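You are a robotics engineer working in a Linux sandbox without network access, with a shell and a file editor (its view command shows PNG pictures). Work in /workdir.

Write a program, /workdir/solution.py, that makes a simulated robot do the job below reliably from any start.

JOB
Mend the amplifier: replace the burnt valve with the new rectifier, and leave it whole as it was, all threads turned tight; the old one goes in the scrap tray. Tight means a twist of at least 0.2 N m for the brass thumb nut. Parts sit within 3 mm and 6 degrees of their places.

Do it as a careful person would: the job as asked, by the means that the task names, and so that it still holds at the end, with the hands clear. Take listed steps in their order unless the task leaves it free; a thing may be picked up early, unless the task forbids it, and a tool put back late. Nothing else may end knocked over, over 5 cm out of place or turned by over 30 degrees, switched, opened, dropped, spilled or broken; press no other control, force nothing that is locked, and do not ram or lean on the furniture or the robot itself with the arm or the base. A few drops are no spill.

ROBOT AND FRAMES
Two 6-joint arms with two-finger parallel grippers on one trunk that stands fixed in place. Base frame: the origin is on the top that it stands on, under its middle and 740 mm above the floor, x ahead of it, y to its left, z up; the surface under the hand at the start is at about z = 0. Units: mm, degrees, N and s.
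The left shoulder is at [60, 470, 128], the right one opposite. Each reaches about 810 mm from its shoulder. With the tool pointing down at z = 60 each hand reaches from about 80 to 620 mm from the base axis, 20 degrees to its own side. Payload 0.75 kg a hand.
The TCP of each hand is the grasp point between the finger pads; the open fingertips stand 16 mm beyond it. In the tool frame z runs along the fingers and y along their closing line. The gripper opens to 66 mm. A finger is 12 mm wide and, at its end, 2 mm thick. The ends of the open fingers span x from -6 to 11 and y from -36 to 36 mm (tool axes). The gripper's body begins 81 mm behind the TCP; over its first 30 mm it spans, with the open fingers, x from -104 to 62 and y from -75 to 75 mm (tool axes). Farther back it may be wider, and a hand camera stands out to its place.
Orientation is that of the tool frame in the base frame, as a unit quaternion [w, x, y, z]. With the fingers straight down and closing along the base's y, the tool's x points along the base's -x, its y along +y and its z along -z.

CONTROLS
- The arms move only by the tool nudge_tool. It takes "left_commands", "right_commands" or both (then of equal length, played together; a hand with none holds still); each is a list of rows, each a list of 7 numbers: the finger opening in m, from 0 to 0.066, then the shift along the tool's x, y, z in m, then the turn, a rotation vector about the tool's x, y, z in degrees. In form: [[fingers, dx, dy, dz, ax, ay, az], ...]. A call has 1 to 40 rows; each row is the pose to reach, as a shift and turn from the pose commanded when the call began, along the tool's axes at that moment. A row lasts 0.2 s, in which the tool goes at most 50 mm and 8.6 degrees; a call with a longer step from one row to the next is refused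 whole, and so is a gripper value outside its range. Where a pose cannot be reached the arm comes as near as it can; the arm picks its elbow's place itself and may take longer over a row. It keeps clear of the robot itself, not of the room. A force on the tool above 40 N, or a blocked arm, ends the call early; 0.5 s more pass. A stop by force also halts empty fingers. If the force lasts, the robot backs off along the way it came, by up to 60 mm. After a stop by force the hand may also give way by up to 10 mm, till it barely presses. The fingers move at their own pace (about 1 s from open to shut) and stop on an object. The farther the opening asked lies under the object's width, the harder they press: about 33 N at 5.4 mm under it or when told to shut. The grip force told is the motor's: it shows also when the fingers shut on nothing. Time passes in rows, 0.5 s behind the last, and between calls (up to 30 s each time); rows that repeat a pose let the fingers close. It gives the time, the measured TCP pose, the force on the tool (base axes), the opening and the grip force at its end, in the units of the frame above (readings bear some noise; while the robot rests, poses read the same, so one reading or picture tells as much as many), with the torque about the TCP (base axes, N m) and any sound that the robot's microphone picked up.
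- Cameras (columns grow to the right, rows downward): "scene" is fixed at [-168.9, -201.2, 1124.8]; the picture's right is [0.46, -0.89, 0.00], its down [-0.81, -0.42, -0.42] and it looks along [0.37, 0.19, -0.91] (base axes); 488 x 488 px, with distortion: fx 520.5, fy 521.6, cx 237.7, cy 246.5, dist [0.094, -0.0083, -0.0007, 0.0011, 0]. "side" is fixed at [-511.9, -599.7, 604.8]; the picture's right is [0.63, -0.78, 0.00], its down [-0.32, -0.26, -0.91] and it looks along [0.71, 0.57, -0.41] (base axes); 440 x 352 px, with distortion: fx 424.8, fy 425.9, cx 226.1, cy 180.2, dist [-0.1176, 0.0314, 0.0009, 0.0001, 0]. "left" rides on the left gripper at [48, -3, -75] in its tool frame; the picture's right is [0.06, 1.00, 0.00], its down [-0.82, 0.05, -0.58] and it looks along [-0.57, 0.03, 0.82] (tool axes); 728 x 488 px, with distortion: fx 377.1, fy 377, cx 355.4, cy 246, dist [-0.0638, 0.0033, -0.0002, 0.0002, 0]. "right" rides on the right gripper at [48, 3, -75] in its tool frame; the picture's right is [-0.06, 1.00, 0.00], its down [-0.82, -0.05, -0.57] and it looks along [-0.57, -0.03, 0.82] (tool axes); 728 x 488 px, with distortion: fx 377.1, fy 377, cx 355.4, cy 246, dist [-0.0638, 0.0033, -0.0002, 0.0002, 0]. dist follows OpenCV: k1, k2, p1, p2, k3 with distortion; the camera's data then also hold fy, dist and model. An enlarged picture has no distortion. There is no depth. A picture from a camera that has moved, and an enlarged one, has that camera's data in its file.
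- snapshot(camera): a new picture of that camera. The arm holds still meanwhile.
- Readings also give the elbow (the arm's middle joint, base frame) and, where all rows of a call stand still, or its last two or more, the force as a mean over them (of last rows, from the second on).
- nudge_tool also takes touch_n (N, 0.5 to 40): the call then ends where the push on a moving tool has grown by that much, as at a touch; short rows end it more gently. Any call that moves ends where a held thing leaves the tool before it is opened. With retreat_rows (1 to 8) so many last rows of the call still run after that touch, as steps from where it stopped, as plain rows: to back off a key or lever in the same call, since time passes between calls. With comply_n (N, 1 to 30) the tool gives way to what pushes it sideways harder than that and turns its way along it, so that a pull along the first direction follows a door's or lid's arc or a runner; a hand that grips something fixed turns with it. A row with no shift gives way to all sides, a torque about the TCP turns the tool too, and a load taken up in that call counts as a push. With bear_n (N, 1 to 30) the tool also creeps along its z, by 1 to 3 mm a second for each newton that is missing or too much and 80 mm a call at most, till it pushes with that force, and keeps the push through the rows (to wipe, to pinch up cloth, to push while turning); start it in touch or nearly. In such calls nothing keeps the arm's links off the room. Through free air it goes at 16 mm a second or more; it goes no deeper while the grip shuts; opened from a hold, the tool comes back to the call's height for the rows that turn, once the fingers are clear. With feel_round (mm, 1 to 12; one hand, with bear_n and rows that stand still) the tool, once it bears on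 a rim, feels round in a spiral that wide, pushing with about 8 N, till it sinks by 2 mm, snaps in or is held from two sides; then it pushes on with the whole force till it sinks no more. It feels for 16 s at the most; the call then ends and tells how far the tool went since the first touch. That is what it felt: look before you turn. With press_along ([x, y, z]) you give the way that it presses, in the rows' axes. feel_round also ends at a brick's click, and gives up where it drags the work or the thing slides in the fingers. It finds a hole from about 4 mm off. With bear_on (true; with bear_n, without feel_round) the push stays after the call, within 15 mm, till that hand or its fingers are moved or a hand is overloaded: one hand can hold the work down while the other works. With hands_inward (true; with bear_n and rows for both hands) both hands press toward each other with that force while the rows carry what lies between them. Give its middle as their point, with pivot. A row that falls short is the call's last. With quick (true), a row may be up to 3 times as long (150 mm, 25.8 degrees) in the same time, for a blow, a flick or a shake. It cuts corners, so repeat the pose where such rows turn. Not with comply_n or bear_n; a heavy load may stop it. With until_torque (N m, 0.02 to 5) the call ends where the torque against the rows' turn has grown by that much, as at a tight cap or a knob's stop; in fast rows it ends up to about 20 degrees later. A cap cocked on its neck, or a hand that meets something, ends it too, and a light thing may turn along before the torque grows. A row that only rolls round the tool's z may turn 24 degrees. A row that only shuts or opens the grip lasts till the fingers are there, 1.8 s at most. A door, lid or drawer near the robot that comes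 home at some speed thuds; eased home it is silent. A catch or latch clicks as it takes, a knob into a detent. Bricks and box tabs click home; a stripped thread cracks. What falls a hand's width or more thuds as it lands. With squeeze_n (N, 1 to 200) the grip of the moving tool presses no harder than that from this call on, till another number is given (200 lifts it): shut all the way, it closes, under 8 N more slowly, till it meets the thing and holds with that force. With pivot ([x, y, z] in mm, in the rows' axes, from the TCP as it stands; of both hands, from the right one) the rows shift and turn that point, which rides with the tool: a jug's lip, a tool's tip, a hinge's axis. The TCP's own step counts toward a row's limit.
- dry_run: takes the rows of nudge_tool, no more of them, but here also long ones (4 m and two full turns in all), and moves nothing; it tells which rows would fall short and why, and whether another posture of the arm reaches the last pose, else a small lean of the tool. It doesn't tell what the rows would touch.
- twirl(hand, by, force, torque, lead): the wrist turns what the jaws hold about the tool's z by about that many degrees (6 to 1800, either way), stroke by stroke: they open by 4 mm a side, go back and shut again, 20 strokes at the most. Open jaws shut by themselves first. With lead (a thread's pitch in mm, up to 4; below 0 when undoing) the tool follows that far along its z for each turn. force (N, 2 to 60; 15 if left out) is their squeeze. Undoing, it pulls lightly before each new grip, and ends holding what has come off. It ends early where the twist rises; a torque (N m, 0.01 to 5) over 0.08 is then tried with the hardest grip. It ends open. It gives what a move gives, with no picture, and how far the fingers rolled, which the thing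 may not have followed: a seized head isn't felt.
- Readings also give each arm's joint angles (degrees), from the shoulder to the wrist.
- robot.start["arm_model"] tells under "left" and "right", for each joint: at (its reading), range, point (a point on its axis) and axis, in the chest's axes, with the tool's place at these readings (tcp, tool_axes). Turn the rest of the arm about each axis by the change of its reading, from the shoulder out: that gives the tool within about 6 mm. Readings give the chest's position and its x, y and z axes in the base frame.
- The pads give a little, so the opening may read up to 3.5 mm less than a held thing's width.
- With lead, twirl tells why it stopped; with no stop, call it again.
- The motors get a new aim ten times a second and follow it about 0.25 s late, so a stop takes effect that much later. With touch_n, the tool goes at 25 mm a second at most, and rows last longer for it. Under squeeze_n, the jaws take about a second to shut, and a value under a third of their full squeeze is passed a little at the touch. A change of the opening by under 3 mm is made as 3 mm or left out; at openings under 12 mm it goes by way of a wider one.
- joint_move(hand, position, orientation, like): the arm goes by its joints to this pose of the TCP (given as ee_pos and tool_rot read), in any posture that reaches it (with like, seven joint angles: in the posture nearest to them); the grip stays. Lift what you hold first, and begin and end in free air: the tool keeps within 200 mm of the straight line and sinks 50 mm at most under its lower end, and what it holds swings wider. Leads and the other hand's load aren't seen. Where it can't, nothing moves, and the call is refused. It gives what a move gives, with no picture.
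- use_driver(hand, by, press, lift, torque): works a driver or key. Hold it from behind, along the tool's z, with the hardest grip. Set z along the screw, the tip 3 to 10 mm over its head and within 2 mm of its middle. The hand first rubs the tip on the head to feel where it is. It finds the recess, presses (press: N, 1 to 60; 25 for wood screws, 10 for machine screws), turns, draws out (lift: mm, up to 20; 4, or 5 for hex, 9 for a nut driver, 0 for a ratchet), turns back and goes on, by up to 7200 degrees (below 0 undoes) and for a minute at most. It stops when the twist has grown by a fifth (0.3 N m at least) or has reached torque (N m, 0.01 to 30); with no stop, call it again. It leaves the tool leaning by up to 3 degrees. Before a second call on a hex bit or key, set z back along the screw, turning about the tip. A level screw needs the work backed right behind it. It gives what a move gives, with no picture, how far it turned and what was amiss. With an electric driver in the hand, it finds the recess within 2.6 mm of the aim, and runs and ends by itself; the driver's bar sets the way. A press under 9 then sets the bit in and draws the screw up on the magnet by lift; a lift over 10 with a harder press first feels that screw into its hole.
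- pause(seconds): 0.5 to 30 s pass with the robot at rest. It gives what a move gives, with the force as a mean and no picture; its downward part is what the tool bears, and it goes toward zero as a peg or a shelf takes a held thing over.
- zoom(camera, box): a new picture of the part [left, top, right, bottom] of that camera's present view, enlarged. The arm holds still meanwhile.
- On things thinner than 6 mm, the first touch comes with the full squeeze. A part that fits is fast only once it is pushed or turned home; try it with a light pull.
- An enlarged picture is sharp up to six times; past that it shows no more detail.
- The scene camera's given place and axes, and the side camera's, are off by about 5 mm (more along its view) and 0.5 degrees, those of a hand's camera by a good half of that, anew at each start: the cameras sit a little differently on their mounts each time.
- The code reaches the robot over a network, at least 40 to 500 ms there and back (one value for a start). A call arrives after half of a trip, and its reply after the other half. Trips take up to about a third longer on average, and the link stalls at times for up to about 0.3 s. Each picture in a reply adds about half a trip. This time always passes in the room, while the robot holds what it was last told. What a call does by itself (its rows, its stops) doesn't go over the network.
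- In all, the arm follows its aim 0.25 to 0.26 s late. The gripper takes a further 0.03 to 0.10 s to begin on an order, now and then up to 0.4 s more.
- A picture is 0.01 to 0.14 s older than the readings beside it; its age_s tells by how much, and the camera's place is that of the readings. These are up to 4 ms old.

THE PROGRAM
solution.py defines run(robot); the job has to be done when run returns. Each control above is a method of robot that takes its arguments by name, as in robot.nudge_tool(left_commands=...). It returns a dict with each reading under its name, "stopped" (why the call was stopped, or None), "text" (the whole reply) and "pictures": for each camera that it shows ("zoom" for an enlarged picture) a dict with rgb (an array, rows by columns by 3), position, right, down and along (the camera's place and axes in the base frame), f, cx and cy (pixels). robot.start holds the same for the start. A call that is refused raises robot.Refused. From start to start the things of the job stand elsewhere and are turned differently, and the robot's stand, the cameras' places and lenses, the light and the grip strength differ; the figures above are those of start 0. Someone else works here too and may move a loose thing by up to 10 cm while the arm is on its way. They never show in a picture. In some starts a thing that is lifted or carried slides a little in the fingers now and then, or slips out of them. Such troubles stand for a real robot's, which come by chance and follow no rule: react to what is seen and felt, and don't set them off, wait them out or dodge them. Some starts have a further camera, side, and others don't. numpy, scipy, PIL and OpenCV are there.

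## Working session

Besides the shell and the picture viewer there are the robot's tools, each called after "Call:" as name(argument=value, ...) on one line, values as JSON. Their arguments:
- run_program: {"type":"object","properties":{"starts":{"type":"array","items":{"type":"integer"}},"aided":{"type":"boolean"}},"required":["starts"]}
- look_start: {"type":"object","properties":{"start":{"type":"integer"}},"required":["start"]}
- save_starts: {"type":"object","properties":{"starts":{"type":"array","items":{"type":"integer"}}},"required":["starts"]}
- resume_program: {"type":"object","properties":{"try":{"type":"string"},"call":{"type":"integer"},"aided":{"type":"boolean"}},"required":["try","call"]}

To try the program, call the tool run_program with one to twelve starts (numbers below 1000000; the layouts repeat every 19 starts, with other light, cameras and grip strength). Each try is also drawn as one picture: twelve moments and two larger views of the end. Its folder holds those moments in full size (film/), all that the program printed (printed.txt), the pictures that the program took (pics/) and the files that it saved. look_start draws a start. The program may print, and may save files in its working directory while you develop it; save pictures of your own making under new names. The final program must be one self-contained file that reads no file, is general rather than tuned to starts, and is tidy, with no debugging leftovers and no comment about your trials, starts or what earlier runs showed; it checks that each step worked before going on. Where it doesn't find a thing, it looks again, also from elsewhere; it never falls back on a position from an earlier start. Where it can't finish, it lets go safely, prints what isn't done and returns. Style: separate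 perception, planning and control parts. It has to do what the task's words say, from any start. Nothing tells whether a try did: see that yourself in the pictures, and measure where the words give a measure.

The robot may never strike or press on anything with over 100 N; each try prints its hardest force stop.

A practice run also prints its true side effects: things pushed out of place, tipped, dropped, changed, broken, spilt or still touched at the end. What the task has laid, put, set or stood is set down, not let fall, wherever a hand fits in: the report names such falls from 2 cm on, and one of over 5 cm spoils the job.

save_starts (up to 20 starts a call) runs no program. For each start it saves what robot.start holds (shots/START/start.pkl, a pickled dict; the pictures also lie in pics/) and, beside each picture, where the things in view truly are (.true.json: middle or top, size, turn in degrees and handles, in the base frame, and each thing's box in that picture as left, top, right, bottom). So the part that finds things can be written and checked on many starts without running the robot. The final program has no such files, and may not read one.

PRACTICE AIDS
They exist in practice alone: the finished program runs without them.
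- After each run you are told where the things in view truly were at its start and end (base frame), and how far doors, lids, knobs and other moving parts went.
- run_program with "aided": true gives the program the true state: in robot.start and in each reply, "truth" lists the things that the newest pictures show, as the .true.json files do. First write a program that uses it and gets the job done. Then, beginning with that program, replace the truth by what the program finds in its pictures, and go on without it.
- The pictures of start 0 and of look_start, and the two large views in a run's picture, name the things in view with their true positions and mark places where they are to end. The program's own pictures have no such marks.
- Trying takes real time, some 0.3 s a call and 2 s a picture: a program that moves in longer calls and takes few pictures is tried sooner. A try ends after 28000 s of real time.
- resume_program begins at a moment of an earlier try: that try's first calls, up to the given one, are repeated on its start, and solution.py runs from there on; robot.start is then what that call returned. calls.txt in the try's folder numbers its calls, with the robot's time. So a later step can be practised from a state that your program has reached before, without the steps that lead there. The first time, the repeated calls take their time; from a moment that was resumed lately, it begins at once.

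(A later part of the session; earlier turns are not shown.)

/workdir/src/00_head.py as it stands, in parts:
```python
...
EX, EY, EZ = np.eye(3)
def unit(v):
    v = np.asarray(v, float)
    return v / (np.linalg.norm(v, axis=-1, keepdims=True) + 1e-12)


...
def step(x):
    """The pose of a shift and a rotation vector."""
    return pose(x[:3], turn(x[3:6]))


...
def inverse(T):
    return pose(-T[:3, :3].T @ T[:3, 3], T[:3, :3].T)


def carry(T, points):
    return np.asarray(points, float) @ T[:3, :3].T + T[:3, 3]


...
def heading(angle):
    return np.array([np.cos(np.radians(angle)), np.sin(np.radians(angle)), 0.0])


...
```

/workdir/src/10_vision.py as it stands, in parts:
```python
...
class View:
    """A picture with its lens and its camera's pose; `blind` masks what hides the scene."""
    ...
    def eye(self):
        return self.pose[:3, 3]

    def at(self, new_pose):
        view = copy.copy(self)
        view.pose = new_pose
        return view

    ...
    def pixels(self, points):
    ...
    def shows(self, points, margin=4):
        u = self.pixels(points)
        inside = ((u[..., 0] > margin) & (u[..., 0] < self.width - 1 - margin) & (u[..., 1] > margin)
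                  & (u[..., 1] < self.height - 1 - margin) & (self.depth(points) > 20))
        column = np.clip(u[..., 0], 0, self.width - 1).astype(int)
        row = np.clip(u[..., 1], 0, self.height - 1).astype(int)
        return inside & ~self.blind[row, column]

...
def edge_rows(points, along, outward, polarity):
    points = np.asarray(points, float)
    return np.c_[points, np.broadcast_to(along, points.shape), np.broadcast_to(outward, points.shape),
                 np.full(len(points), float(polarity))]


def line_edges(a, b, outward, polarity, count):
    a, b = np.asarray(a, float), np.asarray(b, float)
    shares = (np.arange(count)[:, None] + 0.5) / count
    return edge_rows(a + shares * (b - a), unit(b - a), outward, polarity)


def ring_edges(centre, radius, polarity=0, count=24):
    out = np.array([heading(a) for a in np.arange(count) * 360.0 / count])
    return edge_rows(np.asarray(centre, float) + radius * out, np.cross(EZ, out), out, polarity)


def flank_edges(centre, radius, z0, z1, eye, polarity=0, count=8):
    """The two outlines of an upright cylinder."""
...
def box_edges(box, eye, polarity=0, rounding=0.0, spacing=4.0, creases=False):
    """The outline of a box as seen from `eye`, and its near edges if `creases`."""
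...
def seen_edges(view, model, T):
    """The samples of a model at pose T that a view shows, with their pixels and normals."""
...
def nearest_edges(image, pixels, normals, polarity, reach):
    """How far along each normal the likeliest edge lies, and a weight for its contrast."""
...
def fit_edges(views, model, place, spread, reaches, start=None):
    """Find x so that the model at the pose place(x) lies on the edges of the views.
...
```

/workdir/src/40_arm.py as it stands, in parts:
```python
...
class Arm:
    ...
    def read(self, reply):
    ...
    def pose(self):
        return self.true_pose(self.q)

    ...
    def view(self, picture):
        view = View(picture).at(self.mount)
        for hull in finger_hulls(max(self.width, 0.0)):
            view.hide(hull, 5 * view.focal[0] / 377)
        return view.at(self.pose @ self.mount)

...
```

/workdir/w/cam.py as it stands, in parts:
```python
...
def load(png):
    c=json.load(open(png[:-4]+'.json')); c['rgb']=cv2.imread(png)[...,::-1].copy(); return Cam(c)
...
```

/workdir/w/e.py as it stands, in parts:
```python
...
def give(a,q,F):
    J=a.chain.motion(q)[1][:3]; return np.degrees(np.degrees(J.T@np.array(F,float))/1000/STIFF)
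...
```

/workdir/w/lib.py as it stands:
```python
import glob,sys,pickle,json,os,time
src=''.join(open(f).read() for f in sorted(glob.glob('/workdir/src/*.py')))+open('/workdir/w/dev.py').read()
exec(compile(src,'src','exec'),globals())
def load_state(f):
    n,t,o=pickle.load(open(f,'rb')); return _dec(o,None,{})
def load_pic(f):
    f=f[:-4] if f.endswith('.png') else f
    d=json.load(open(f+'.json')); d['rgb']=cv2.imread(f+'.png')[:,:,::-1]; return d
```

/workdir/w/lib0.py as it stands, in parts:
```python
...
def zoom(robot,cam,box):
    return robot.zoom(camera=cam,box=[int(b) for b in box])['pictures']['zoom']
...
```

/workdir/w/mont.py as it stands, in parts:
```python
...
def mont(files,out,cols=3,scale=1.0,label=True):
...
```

View /workdir/w/a.png

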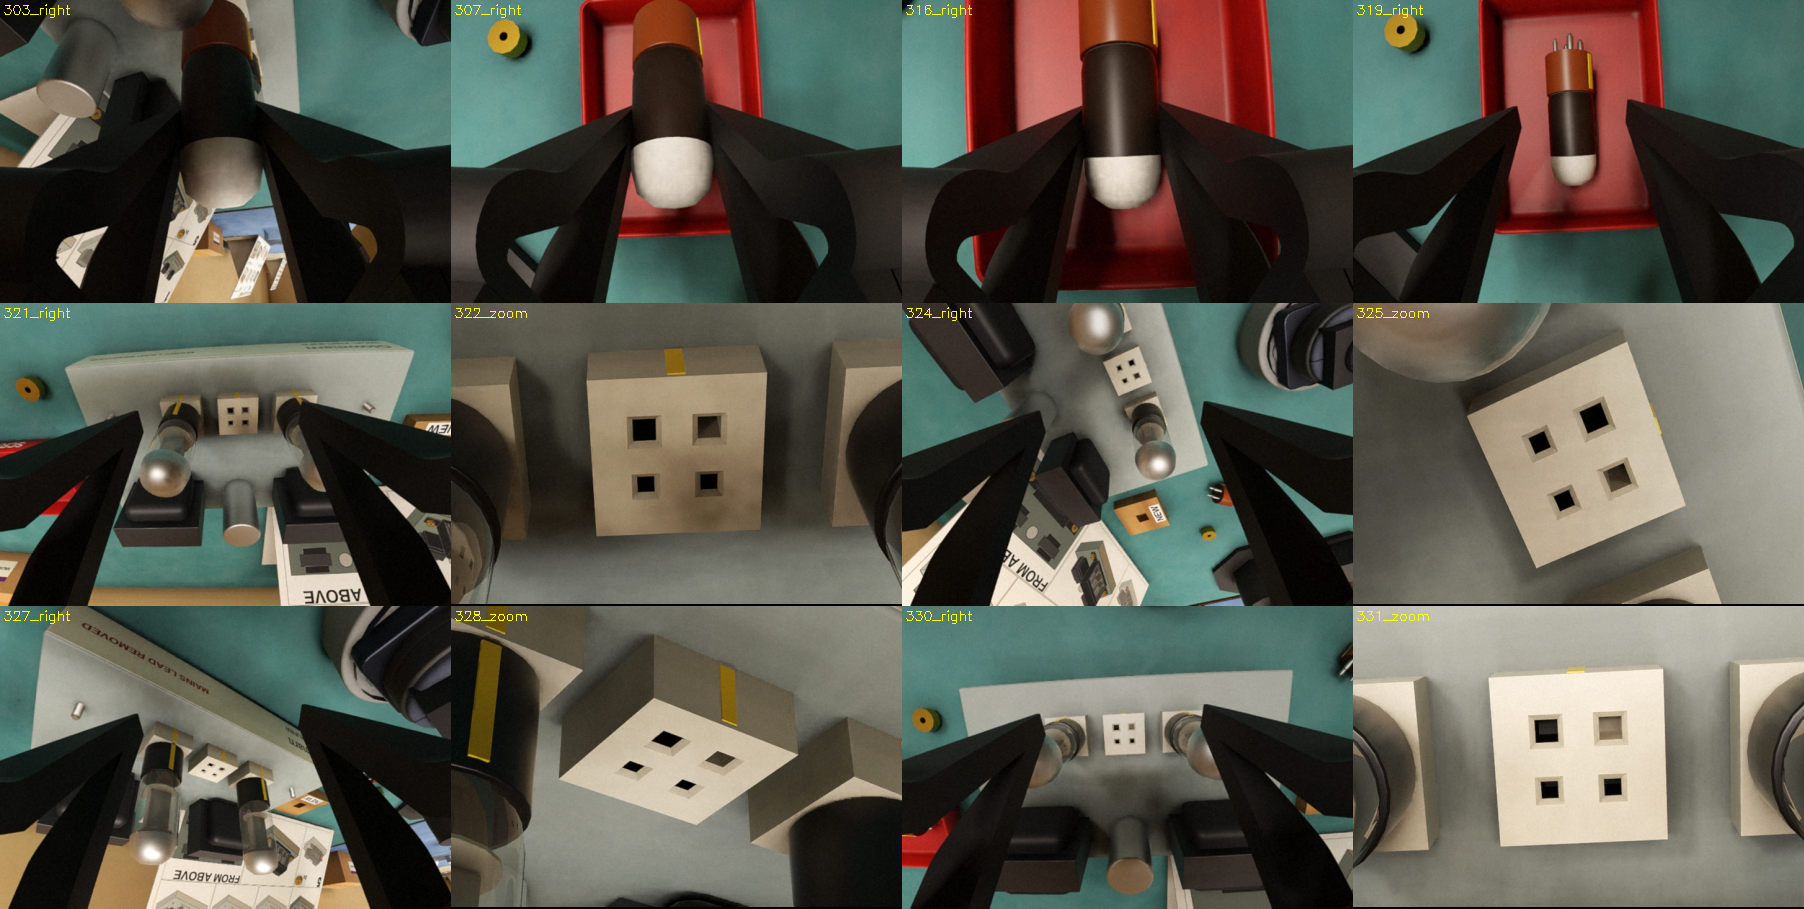

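```bash
cd /workdir && cp runs/015_start0/s7.pkl w/
cat >> w/lib.py <<'EOF'
def draw(view,model,T,im=None,col=(255,0,255),k=1):
    im=np.ascontiguousarray(view.image.astype(np.uint8)[:,:,::-1]) if im is None else im
    rows,px,n=seen_edges(view,model,T)
    for p in px: cv2.circle(im,(int(p[0]*16),int(p[1]*16)),int(14*k),col,-1,cv2.LINE_AA,4)
    return im
sys.path.insert(0,'/workdir/w'); from mont import mont
EOF
cat > w/t.py <<'EOF'
exec(open('/workdir/w/lib.py').read())
from scipy.optimize import least_squares
# socket
log=pickle.load(open('runs/015_start0/log.pkl','rb')); fs=sorted(glob.glob('runs/015_start0/pics/*zoom.png'))[-4:]
vs=[View(load_pic(f)).at(l[2]) for f,l in zip(fs,log)]
def sock(p):
    h,z,px,a,b=p
    def m(eye):
        rows=[box_edges(((-h,-h,50),(h,h,z)),eye,0,0,1.5,True)]
        for x,w in((-px,a),(px,b)):
            for y in(-px,px):
                for k in range(4):
                    o=heading(90*k); t=heading(90*k+90); c=np.array([x,y,z])+o*w
                    rows.append(line_edges(c-t*w*.8,c+t*w*.8,o,0,4))
        return np.vstack(rows),[]
    return m
def fitp(vs,mk,p0,T,reaches,free_pose=None):
    p=np.array(p0,float)
    for reach in reaches:
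        F=[]
        for v in vs:
            loc=v.at(inverse(T)@v.pose); rows,_=mk(p)(loc.eye); ok=loc.shows(rows[:,:3]); px=loc.pixels(rows[:,:3]); al=unit(loc.pixels(rows[:,:3]+.1*rows[:,3:6])-px); n=np.c_[al[:,1],-al[:,0]]
            o,w=nearest_edges(v.image,px,n,0*rows[:,9],reach); F.append((loc,len(rows),px+o[:,None]*n,n,w*ok))
        def res(x):
            out=[]
            for i,(loc,N,g,n,w) in enumerate(F):
                rows,_=mk(x[:len(p)])(loc.eye); 
                if len(rows)!=N: out.append(np.zeros(N)); continue
                out.append((((g-loc.pixels(rows[:,:3]))-x[len(p)+2*i:len(p)+2*i+2])*n).sum(1)*w)
            return np.r_[np.concatenate(out),x[len(p):]*.3]
        r=least_squares(res,np.r_[p,np.zeros(2*len(vs))],loss='cauchy',f_scale=max(1,reach/4),diff_step=None); p=r.x[:len(p)]
    print(p,r.x[len(p):]); return p
p=fitp(vs,sock,[16.2,63.2,6,3.3,2.8],np.eye(4),(14,8,5))
ims=[draw(v,sock(p),np.eye(4)) for v in vs[1:3]]
log=pickle.load(open('runs/013_start0/log.pkl','rb'))[2:]; fs=sorted(glob.glob('runs/013_start0/pics/*zoom.png'))[-6:]
vs=[View(load_pic(f)).at(l[3]) for f,l in zip(fs,log)]
def valve(p):
    rb,z0,z1,rg,zd,zt=p
    def m(eye):
        rows=[flank_edges((0,0),rb,z0+1,z1-1,eye,0,12),flank_edges((0,0),rg,z1+8,zd,eye,0,16)]
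        for z in(z0,z1):
            r=ring_edges((0,0,z),rb,0,48); rows.append(r[(r[:,6:9]*unit(eye-r[:,:3])).sum(1)>0.1])
        rows.append(edge_rows([[0,0,zt]],EX,EZ,0)); rows.append(edge_rows([[0,0,0]],EX,EZ,0))
        return np.vstack(rows),[]
    return m
ax=-heading(-46); ax[2]=-0.05; ax=unit(ax); x=unit(np.cross(ax,EZ)); T=pose(np.array([-77,251,14.])-47*ax,np.c_[x,np.cross(ax,x),ax])
p=[15,11,36,14,78,94]
f=fit_edges(vs,valve(p),lambda x:T@step(x),[3,3,3,3,3,.01],(30,20,12,8,5)); print(f.x,f.support); T=T@step(f.x); print(carry(T,[0,0,47]),T[:3,2])
p=fitp(vs,valve,p,T,(12,8,5))
ims+=[draw(v,valve(p),T) for v in vs[:4]]
mont(ims,'w/a.png',3,0.85)
EOF
python3 w/t.py
```

```text
[17.19 61.57  6.82  2.5   1.11] [-0.47  2.12  2.56 -0.61  0.71 -0.29  0.5  -0.97]
[ 0.55  1.43  1.06 -0.71 -0.83 -0.  ] 0.09894736842105263
[-77.75 251.6   11.93] [-0.7   0.71 -0.06]
[   14.33    10.95    35.85  1869.5  -1749.18   614.71] [ 1.5  -1.7  -1.39  0.28  5.77  2.55  4.78 -0.71 -1.57  2.37]src:218: RuntimeWarning: invalid value encountered in arccos
```

View /workdir/w/a.png

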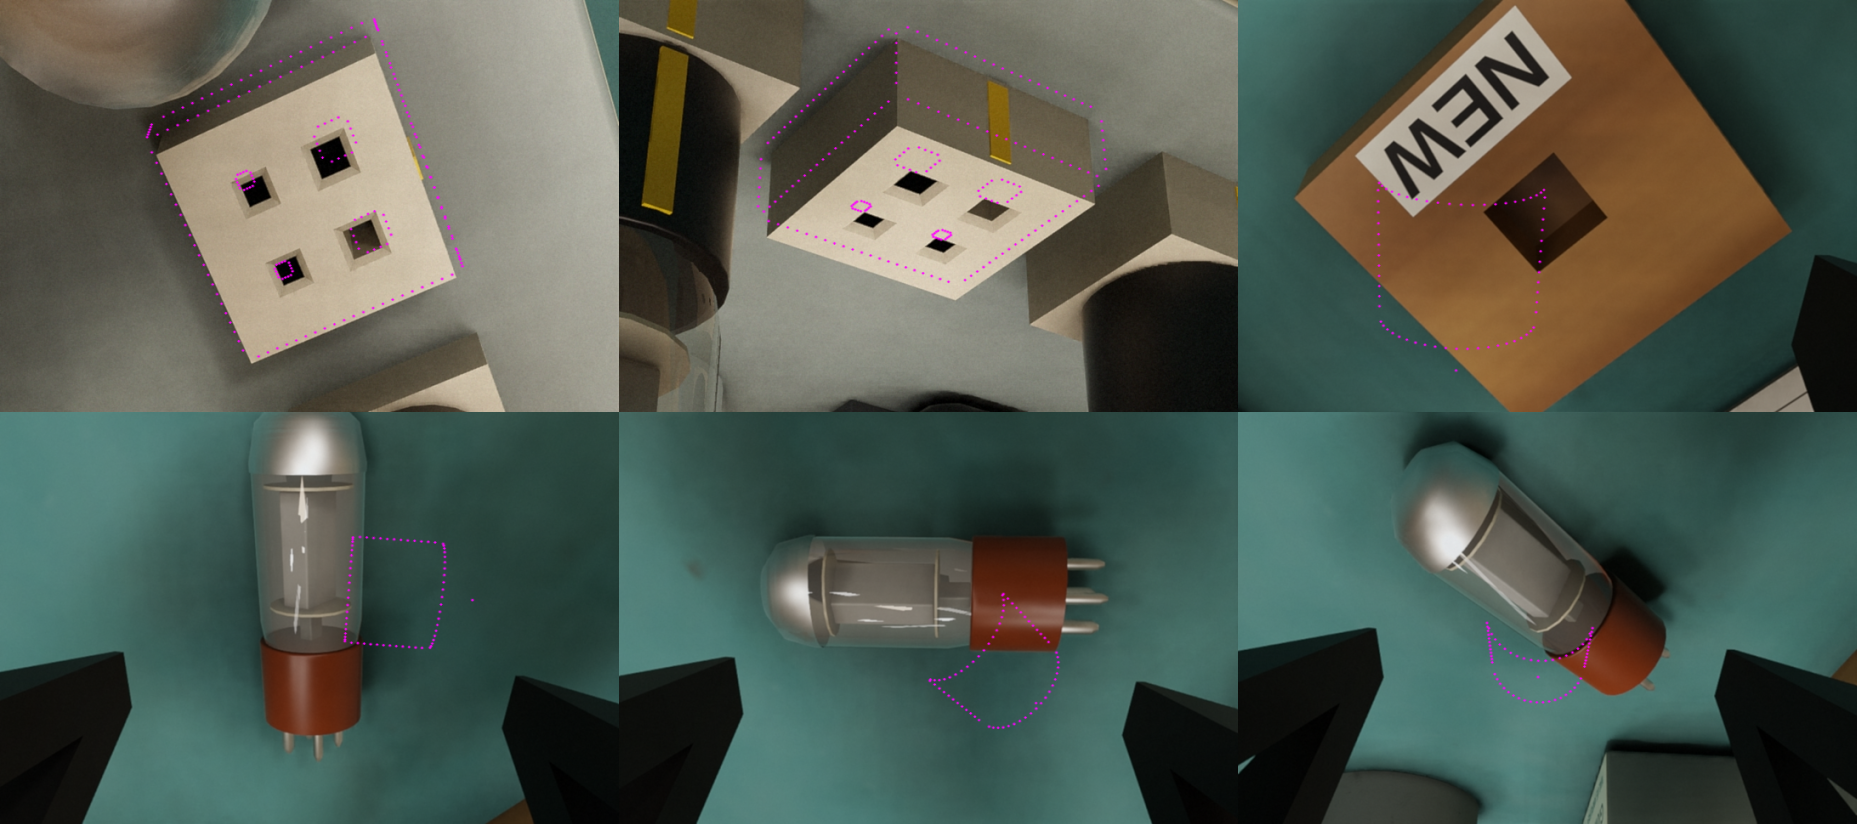

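```bash
cd /workdir; ls; wc -l src/*.py w/*.py
```

```text
pics
runs
shots
solution.py
src
start0
w
  109 src/00_head.py
  269 src/10_vision.py
   72 src/20_models.py
  166 src/35_plan.py
  235 src/40_arm.py
    8 w/build.py
   22 w/bundle.py
   63 w/cam.py
   60 w/dev.py
   71 w/e.py
   37 w/fing.py
   14 w/lib.py
   42 w/lib0.py
   13 w/mont.py
   12 w/plot.py
   44 w/steps.py
   51 w/t.py
   86 w/trk.py
 1374 total
```

```bash
cd /workdir; cat src/00_head.py src/10_vision.py src/20_models.py
```

```text
"""Replace the burnt rectifier valve of an amplifier with two soft, loosely calibrated arms.

Units are mm, degrees, N and N m.  Poses are 4 x 4 matrices.  Unless said otherwise they
are given in the bench frame: it is fixed to the amplifier, with its origin on the mat
under the middle socket, x toward the transformers, y along the valves and z up.
"""
import copy

import cv2
import numpy as np
from scipy.spatial.transform import Rotation


class Trouble(Exception):
    """A step that could not be done."""


# ======================================================================================
# Geometry
# ======================================================================================

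EX, EY, EZ = np.eye(3)


def unit(v):
    v = np.asarray(v, float)
    return v / (np.linalg.norm(v, axis=-1, keepdims=True) + 1e-12)


def turn(vector):
    """The rotation matrix of a rotation vector."""
    return cv2.Rodrigues(np.radians(np.asarray(vector, float)))[0]


def turn_vector(matrix):
    return np.degrees(Rotation.from_matrix(matrix).as_rotvec())


def pose(place=(0, 0, 0), axes=None):
    T = np.eye(4)
    T[:3, 3] = place
    if axes is not None:
        T[:3, :3] = axes
    return T


def step(x):
    """The pose of a shift and a rotation vector."""
    return pose(x[:3], turn(x[3:6]))


def step_of(T):
    return np.r_[T[:3, 3], turn_vector(T[:3, :3])]


def inverse(T):
    return pose(-T[:3, :3].T @ T[:3, 3], T[:3, :3].T)


def carry(T, points):
    return np.asarray(points, float) @ T[:3, :3].T + T[:3, 3]


def shifted(T, by):
    return pose(by) @ T


def spin(angle):
    return pose(axes=turn([0, 0, angle]))


def difference(goal, now):
    """Shift and turn from one pose to another, along the axes they are given in."""
    return np.r_[goal[:3, 3] - now[:3, 3], turn_vector(goal[:3, :3] @ now[:3, :3].T)]


def blend(a, b, share):
    d = difference(b, a) * share
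    return pose(a[:3, 3] + d[:3], turn(d[3:]) @ a[:3, :3])


def heading(angle):
    return np.array([np.cos(np.radians(angle)), np.sin(np.radians(angle)), 0.0])


def bearing(v):
    return float(np.degrees(np.arctan2(v[1], v[0])))


def wrap(angle, period=360.0):
    return (angle + period / 2) % period - period / 2


def angle_between(a, b):
    return float(np.degrees(np.arccos(np.clip(unit(a) @ unit(b), -1, 1))))


def angle_about(axis, a, b):
    """The turn about an axis that takes the direction a nearest to b."""
    return float(np.degrees(np.arctan2(axis @ np.cross(a, b), a @ b - (a @ axis) * (b @ axis))))


def hand_pose(place, facing, lean=0.0):
    """Fingers down and the hand camera looking toward the bearing `facing`.

    With a positive lean the fingertips point ahead, along that bearing.
    """
    return pose(place, turn([0, 0, facing]) @ turn([0, 180 - lean, 0]))


# ======================================================================================
# Perception: cameras and the fit of edge models to pictures
# ======================================================================================

class View:
    """A picture with its lens and its camera's pose; `blind` masks what hides the scene."""

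    def __init__(self, picture):
        self.image = np.asarray(picture["rgb"], np.float32)
        self.height, self.width = self.image.shape[:2]
        u, _, v = np.linalg.svd(np.array([picture[k] for k in ("right", "down", "along")], float).T)
        self.pose = pose(picture["position"], u @ v)
        self.focal = np.array([picture["f"], picture.get("fy") or picture["f"]], float)
        self.centre = np.array([picture["cx"], picture["cy"]], float)
        dist = picture.get("dist")
        self.dist = np.zeros(5) if dist is None else np.asarray(dist, float)
        self.blind = np.zeros((self.height, self.width), bool)

    @property
    def eye(self):
        return self.pose[:3, 3]

    def at(self, new_pose):
        view = copy.copy(self)
        view.pose = new_pose
        return view

    def depth(self, points):
        return (np.asarray(points, float) - self.eye) @ self.pose[:3, 2]

    def pixels(self, points):
        d = (np.asarray(points, float) - self.eye) @ self.pose[:3, :3]
        z = np.maximum(d[..., 2], 1.0)
        x, y = d[..., 0] / z, d[..., 1] / z
        k1, k2, p1, p2 = self.dist[:4]
        r2 = np.minimum(x * x + y * y, 2.0)
        gain = 1 + k1 * r2 + k2 * r2 * r2
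        bent = np.stack([x * gain + 2 * p1 * x * y + p2 * (r2 + 2 * x * x),
                         y * gain + 2 * p2 * x * y + p1 * (r2 + 2 * y * y)], -1)
        return bent * self.focal + self.centre

    def rays(self, pixels):
        flat = (np.asarray(pixels, float) - self.centre) / self.focal
        flat = cv2.undistortPoints(flat.reshape(-1, 1, 2), np.eye(3), self.dist).reshape(flat.shape)
        return unit(np.concatenate([flat, np.ones(flat.shape[:-1] + (1,))], -1) @ self.pose[:3, :3].T)

    def on_level(self, pixels, z):
        """Where the rays of these pixels meet the level z."""
        rays = self.rays(pixels)
        return self.eye + rays * ((z - self.eye[2]) / np.minimum(rays[..., 2], -1e-3))[..., None]

    def shows(self, points, margin=4):
        u = self.pixels(points)
        inside = ((u[..., 0] > margin) & (u[..., 0] < self.width - 1 - margin) & (u[..., 1] > margin)
                  & (u[..., 1] < self.height - 1 - margin) & (self.depth(points) > 20))
        column = np.clip(u[..., 0], 0, self.width - 1).astype(int)
        row = np.clip(u[..., 1], 0, self.height - 1).astype(int)
        return inside & ~self.blind[row, column]

    def outline(self, points, grow=0):
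        """A mask of the convex hull of these points in the picture."""
        mask = np.zeros((self.height, self.width), np.uint8)
        hull = cv2.convexHull(np.clip(self.pixels(points), -2e4, 2e4).astype(np.int32))
        cv2.fillConvexPoly(mask, hull, 1)
        if grow:
            cv2.polylines(mask, [hull], True, 1, 2 * int(grow) + 1)
        return mask > 0

    def hide(self, points, grow=4):
        self.blind = self.blind | self.outline(points, grow)

    def colours(self, points):
        return sample(self.image, self.pixels(points))


def sample(image, pixels):
    flat = np.asarray(pixels, np.float32).reshape(-1, 2)
    count = len(flat)
    flat = np.vstack([flat, np.zeros((-count % 1024, 2), np.float32)]).reshape(-1, 1024, 2)
    values = cv2.remap(image, flat, None, cv2.INTER_LINEAR, borderMode=cv2.BORDER_REPLICATE)
    return values.reshape((-1,) + image.shape[2:])[:count].reshape(np.shape(pixels)[:-1] + image.shape[2:])


# An edge model is an array with a row for each sample: its point, the edge's direction, the
# outward normal and a polarity (1: darker inside, -1: lighter inside, 0: either).

def edge_rows(points, along, outward, polarity):
    points = np.asarray(points, float)
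    return np.c_[points, np.broadcast_to(along, points.shape), np.broadcast_to(outward, points.shape),
                 np.full(len(points), float(polarity))]


def line_edges(a, b, outward, polarity, count):
    a, b = np.asarray(a, float), np.asarray(b, float)
    shares = (np.arange(count)[:, None] + 0.5) / count
    return edge_rows(a + shares * (b - a), unit(b - a), outward, polarity)


def ring_edges(centre, radius, polarity=0, count=24):
    out = np.array([heading(a) for a in np.arange(count) * 360.0 / count])
    return edge_rows(np.asarray(centre, float) + radius * out, np.cross(EZ, out), out, polarity)


def flank_edges(centre, radius, z0, z1, eye, polarity=0, count=8):
    """The two outlines of an upright cylinder."""
    centre = np.array([centre[0], centre[1], 0.0])
    toward = (eye - centre) * [1, 1, 0]
    spread = np.degrees(np.arccos(min(radius / (np.linalg.norm(toward) + 1e-9), 1.0)))
    rows = []
    for sign in (-1, 1):
        out = heading(bearing(toward) + sign * spread)
        foot = centre + radius * out
        rows.append(line_edges(foot + z0 * EZ, foot + z1 * EZ, out, polarity, count))
    return np.vstack(rows)


def box_edges(box, eye, polarity=0, rounding=0.0, spacing=4.0, creases=False):
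    """The outline of a box as seen from `eye`, and its near edges if `creases`."""
    corners = np.array(box, float)
    rows = [np.zeros((0, 10))]
    for axis in range(3):
        a, b = [i for i in range(3) if i != axis]
        length = corners[1, axis] - corners[0, axis] - 2 * rounding - 2
        count = int(length / spacing)
        for side_a, side_b in ((0, 0), (0, 1), (1, 0), (1, 1)):
            na, nb = np.eye(3)[a] * (2 * side_a - 1), np.eye(3)[b] * (2 * side_b - 1)
            start = np.zeros(3)
            start[[axis, a, b]] = corners[0, axis] + rounding + 1, corners[side_a, a], corners[side_b, b]
            facing = int((eye - start) @ na > 0) + int((eye - start) @ nb > 0)
            if count < 1 or facing == 0 or (facing == 2 and not creases):
                continue
            out = unit(na + nb if facing == 2 else np.cross(np.eye(3)[axis], eye - start))
            out *= np.sign(out @ (na + nb))
            if nb[2] >= 0:
                start += rounding * (out - na - nb)
            rows.append(line_edges(start, start + length * np.eye(3)[axis], out, polarity * (facing == 1), count))
    return np.vstack(rows)


def behind(points, eye, boxes, margin=0.8):
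    """Which points are hidden from the eye by one of the boxes."""
    hidden = np.zeros(len(points), bool)
    sight = eye - points
    sight = np.where(abs(sight) < 1e-9, 1e-9, sight)
    for low, high in boxes:
        t0, t1 = (np.add(low, margin) - points) / sight, (np.subtract(high, margin) - points) / sight
        enter, leave = np.minimum(t0, t1).max(1), np.maximum(t0, t1).min(1)
        hidden |= (enter < leave) & (leave > 0) & (enter < 1)
    return hidden


def seen_edges(view, model, T):
    """The samples of a model at pose T that a view shows, with their pixels and normals."""
    local = view.at(inverse(T) @ view.pose)
    rows, boxes = model(local.eye)
    rows = rows[local.shows(rows[:, :3]) & ~behind(rows[:, :3], local.eye, boxes)]
    pixels = local.pixels(rows[:, :3])
    along = unit(local.pixels(rows[:, :3] + 0.1 * rows[:, 3:6]) - pixels)
    normals = np.c_[along[:, 1], -along[:, 0]]
    outward = local.pixels(rows[:, :3] + 0.1 * rows[:, 6:9]) - pixels
    normals *= np.where((outward * normals).sum(1) < 0, -1, 1)[:, None]
    return rows, pixels, normals


def nearest_edges(image, pixels, normals, polarity, reach):
    """How far along each normal the likeliest edge lies, and a weight for its contrast."""
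    offsets = np.arange(-reach - 1, reach + 1.01)
    along = np.c_[-normals[:, 1], normals[:, 0]]
    line = pixels[:, None] + offsets[None, :, None] * normals[:, None]
    profile = sum(sample(image, line + k * along[:, None]) for k in (-1.5, 0, 1.5)) / 3
    slope, offsets = (profile[:, 2:] - profile[:, :-2]) / 2, offsets[1:-1]
    size = np.where(polarity[:, None] * slope.mean(2) < 0, 0, np.sqrt((slope ** 2).mean(2)))
    contrast = size / np.sqrt(profile[:, 1:-1].mean(2) + 12)
    peak = np.zeros(size.shape, bool)
    peak[:, 1:-1] = (size[:, 1:-1] >= size[:, :-2]) & (size[:, 1:-1] > size[:, 2:])
    merit = peak * np.minimum(contrast, 1 + 0.2 * contrast) * np.exp(-0.5 * (offsets / (0.8 * reach)) ** 2)
    n, i = np.arange(len(pixels)), merit.argmax(1).clip(1, len(offsets) - 2)
    before, top, after = size[n, i - 1], size[n, i], size[n, i + 1]
    fine = np.clip(0.5 * (before - after) / np.minimum(before - 2 * top + after, -1e-6), -0.5, 0.5)
    return offsets[i] + fine, peak[n, i] * np.clip((contrast[n, i] - 0.15) / 0.4, 0, 1)


class Fit:
    """Parameters that lay a model on pictures; `support` is the share of samples on an edge."""

    def __init__(self, x, cov, support=0.0, count=0):
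        self.x, self.cov, self.support, self.count = x, cov, support, count

    def good(self, support=0.55, count=25):
        return self.support >= support and self.count >= count


def fit_edges(views, model, place, spread, reaches, start=None):
    """Find x so that the model at the pose place(x) lies on the edges of the views.

    `spread` holds the standard deviations (or the covariance) of x about zero, and
    `reaches` how many pixels far each round looks.
    """
    spread = np.asarray(spread, float)
    prior = np.linalg.inv(spread) if spread.ndim == 2 else np.diag(spread ** -2.0)
    x = np.zeros(len(prior)) if start is None else np.array(start, float)
    for reach in reaches:
        found = []
        for view in views:
            rows, pixels, normals = seen_edges(view, model, place(x))
            if len(rows):
                offsets, weights = nearest_edges(view.image, pixels, normals, rows[:, 9], reach)
                found.append((view, rows[:, :3], pixels + offsets[:, None] * normals, normals, weights))
        if not found:
            return Fit(x, np.linalg.inv(prior))

        def misses(x):
            T = place(x)
            return np.concatenate([((goal - view.pixels(carry(T, points))) * normals).sum(1)
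                                   for view, points, goal, normals, _ in found])

        weights, scale = np.concatenate([f[4] for f in found]), max(0.5, reach / 5)
        for _ in range(3):
            miss = misses(x)
            slopes = np.stack([(miss - misses(x + 0.01 * e)) / 0.01 for e in np.eye(len(x))], 1)
            w = weights / (scale ** 2 + miss ** 2) / 4
            normal = slopes.T @ (slopes * w[:, None]) + prior
            x = x + np.linalg.solve(normal, slopes.T @ (w * miss) - prior @ x)
    on_edge = (abs(misses(x)) < max(1.0, reaches[-1] / 3)) & (weights > 0.3)
    return Fit(x, np.linalg.inv(normal), float(on_edge.mean()), int(on_edge.sum()))


class Slopes:
    """Smoothed colour gradients of a view, to score many placements of a model at once."""

    def __init__(self, view, blur):
        self.view = view
        smooth = cv2.GaussianBlur(np.sqrt(view.image + 8), (0, 0), blur) * (blur / 2.5)
        self.gx, self.gy = cv2.Sobel(smooth, -1, 1, 0) / 8, cv2.Sobel(smooth, -1, 0, 1) / 8
        for g in (self.gx, self.gy):
            g[view.blind] = 0
            g[[0, -1]] = 0
            g[:, [0, -1]] = 0

    def score(self, pixels, normals, polarity):
        column = np.clip(pixels[..., 0] + 0.5, 0, self.view.width - 1).astype(int)
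        row = np.clip(pixels[..., 1] + 0.5, 0, self.view.height - 1).astype(int)
        gx, gy = self.gx[row, column], self.gy[row, column]
        nx, ny = normals[:, 0, None].astype(np.float32), normals[:, 1, None].astype(np.float32)
        across, along = gx * nx + gy * ny, gx * ny - gy * nx
        size = np.sqrt((across ** 2).mean(-1)) * (across.mean(-1) * polarity >= 0)
        return np.clip((size - 2 * np.sqrt((along ** 2).mean(-1))) / 0.15, 0, 1).mean(-1)


def search_camera_turn(view, model, span=10.0, roll=8.0):
    """The turn of a camera, about its own axes, that best lays a model on its picture."""
    rows, _, normals = seen_edges(view, model, np.eye(4))
    if len(rows) < 20:
        return np.zeros(3)
    every = len(rows) // 200 + 1
    rows, normals = rows[::every], normals[::every]
    slopes, local = Slopes(view, 2.5), view.at(np.eye(4))
    points = carry(inverse(view.pose), rows[:, :3])
    tilts = np.arange(-span, span + 0.01, np.degrees(4 / view.focal[0]))
    best = (-1.0, np.zeros(3))
    for twist in np.arange(-roll, roll + 0.01, 2.0):
        turns = np.array([(a, b, twist) for a in tilts for b in tilts])
        moved = points @ Rotation.from_rotvec(np.radians(turns)).as_matrix()
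        scores = slopes.score(local.pixels(moved), normals, rows[:, 9])
        if scores.max() > best[0]:
            best = (scores.max(), turns[scores.argmax()])
    return best[1]


# ======================================================================================
# Perception: the shapes of the things
# ======================================================================================

DECK_Z = 50.0
STUD_Y = 112.0
NUT_RADIUS, NUT_HEIGHT, NUT_SEAT_Z = 13.0, 13.0, 53.0
CHASSIS = ((-45, -140, 8), (125, 140, DECK_Z))
CAGE = ((-26.8, -74.7, DECK_Z), (26.8, 74.7, 156))
FLANGES = [((-16, -126.8, DECK_Z), (16, -74.7, 53)), ((-16, 74.7, DECK_Z), (16, 126.8, 53))]
CORES = [((78.2, -112.8, DECK_Z), (105.9, -37.1, 112)), ((78.2, 37.1, DECK_Z), (105.9, 112.8, 112))]
BELLS = [((66, -107, 49), (119, -43, 107)), ((66, 43, 49), (119, 107, 107))]
CAPACITOR = ((79, -16, DECK_Z), (111, 16, 108))


def box_corners(box):
    return np.array([(x, y, z) for x in (box[0][0], box[1][0]) for y in (box[0][1], box[1][1])
                     for z in (box[0][2], box[1][2])], float)


def cage_model(eye):
    rows = [box_edges(CAGE, eye, 1, spacing=3)]
    for flange in FLANGES:
        edges = box_edges(flange, eye, 1, spacing=2)
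        rows.append(edges[abs(edges[:, 1]) > CAGE[1][1] + 1])
    return np.vstack(rows), [CAGE] + FLANGES


class Amplifier:
    """The amplifier with the parts that are on it at present."""

    def __init__(self):
        self.caged = True
        self.nuts = {1: NUT_SEAT_Z, -1: NUT_SEAT_Z}
        self.valves = {-1, 0, 1}

    def __call__(self, eye):
        rows = [box_edges(CHASSIS, eye, 0, 2.0, 5.0, True), ring_edges((95, 0, 109.6), 16.4)]
        rows += [box_edges(core, eye, 1) for core in CORES]
        boxes = [((-44, -139, 0), (124, 139, 49.5)), CAPACITOR] + CORES + BELLS
        if self.caged:
            edges, solids = cage_model(eye)
            rows.append(edges)
            boxes += solids
        for end, z in self.nuts.items():
            boxes.append(((-13, end * STUD_Y - 13, z), (13, end * STUD_Y + 13, z + NUT_HEIGHT)))
        return np.vstack(rows), boxes


def finger_model(opening):
    """The outlines of both fingers that a hand camera sees, in the tool frame."""
    rows = []
    for sign in (-1, 1):
        def at(x, y, z):
            return np.array([x, sign * (y + opening / 2), z])
        inward = -sign * EY
        rows += [line_edges(at(8.4, 0, 16), at(0.6, -0.08, 16), inward, 1, 8),
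                 line_edges(at(-1.4, 0.05, 14.8), at(-21.6, 5.7, -40), inward, 1, 25),
                 line_edges(at(9.6, 0.1, 15.3), at(16.5, 15.9, -20), EX, 1, 20)]
    rows = np.vstack(rows)
    return lambda eye: (rows, [])


def finger_hulls(opening):
    blade = [(10.5, 0, 16), (-1, 0, 16), (-1, 2, 16), (10, 2, 16), (-22, 5, -40), (-21, 24, -40),
             (21, 24, -40), (23, 2, -42)]
    root = [(23, 2, -42), (33, 2, -53), (35, 28, -56), (21, 24, -40), (-22, 5, -40), (-27, 6, -56),
            (-27, 28, -56), (20, 2, -62), (20, 28, -62)]
    return [(np.array(part, float) + [0, opening / 2, 0]) * [1, sign, 1]
            for part in (blade, root) for sign in (-1, 1)]
```

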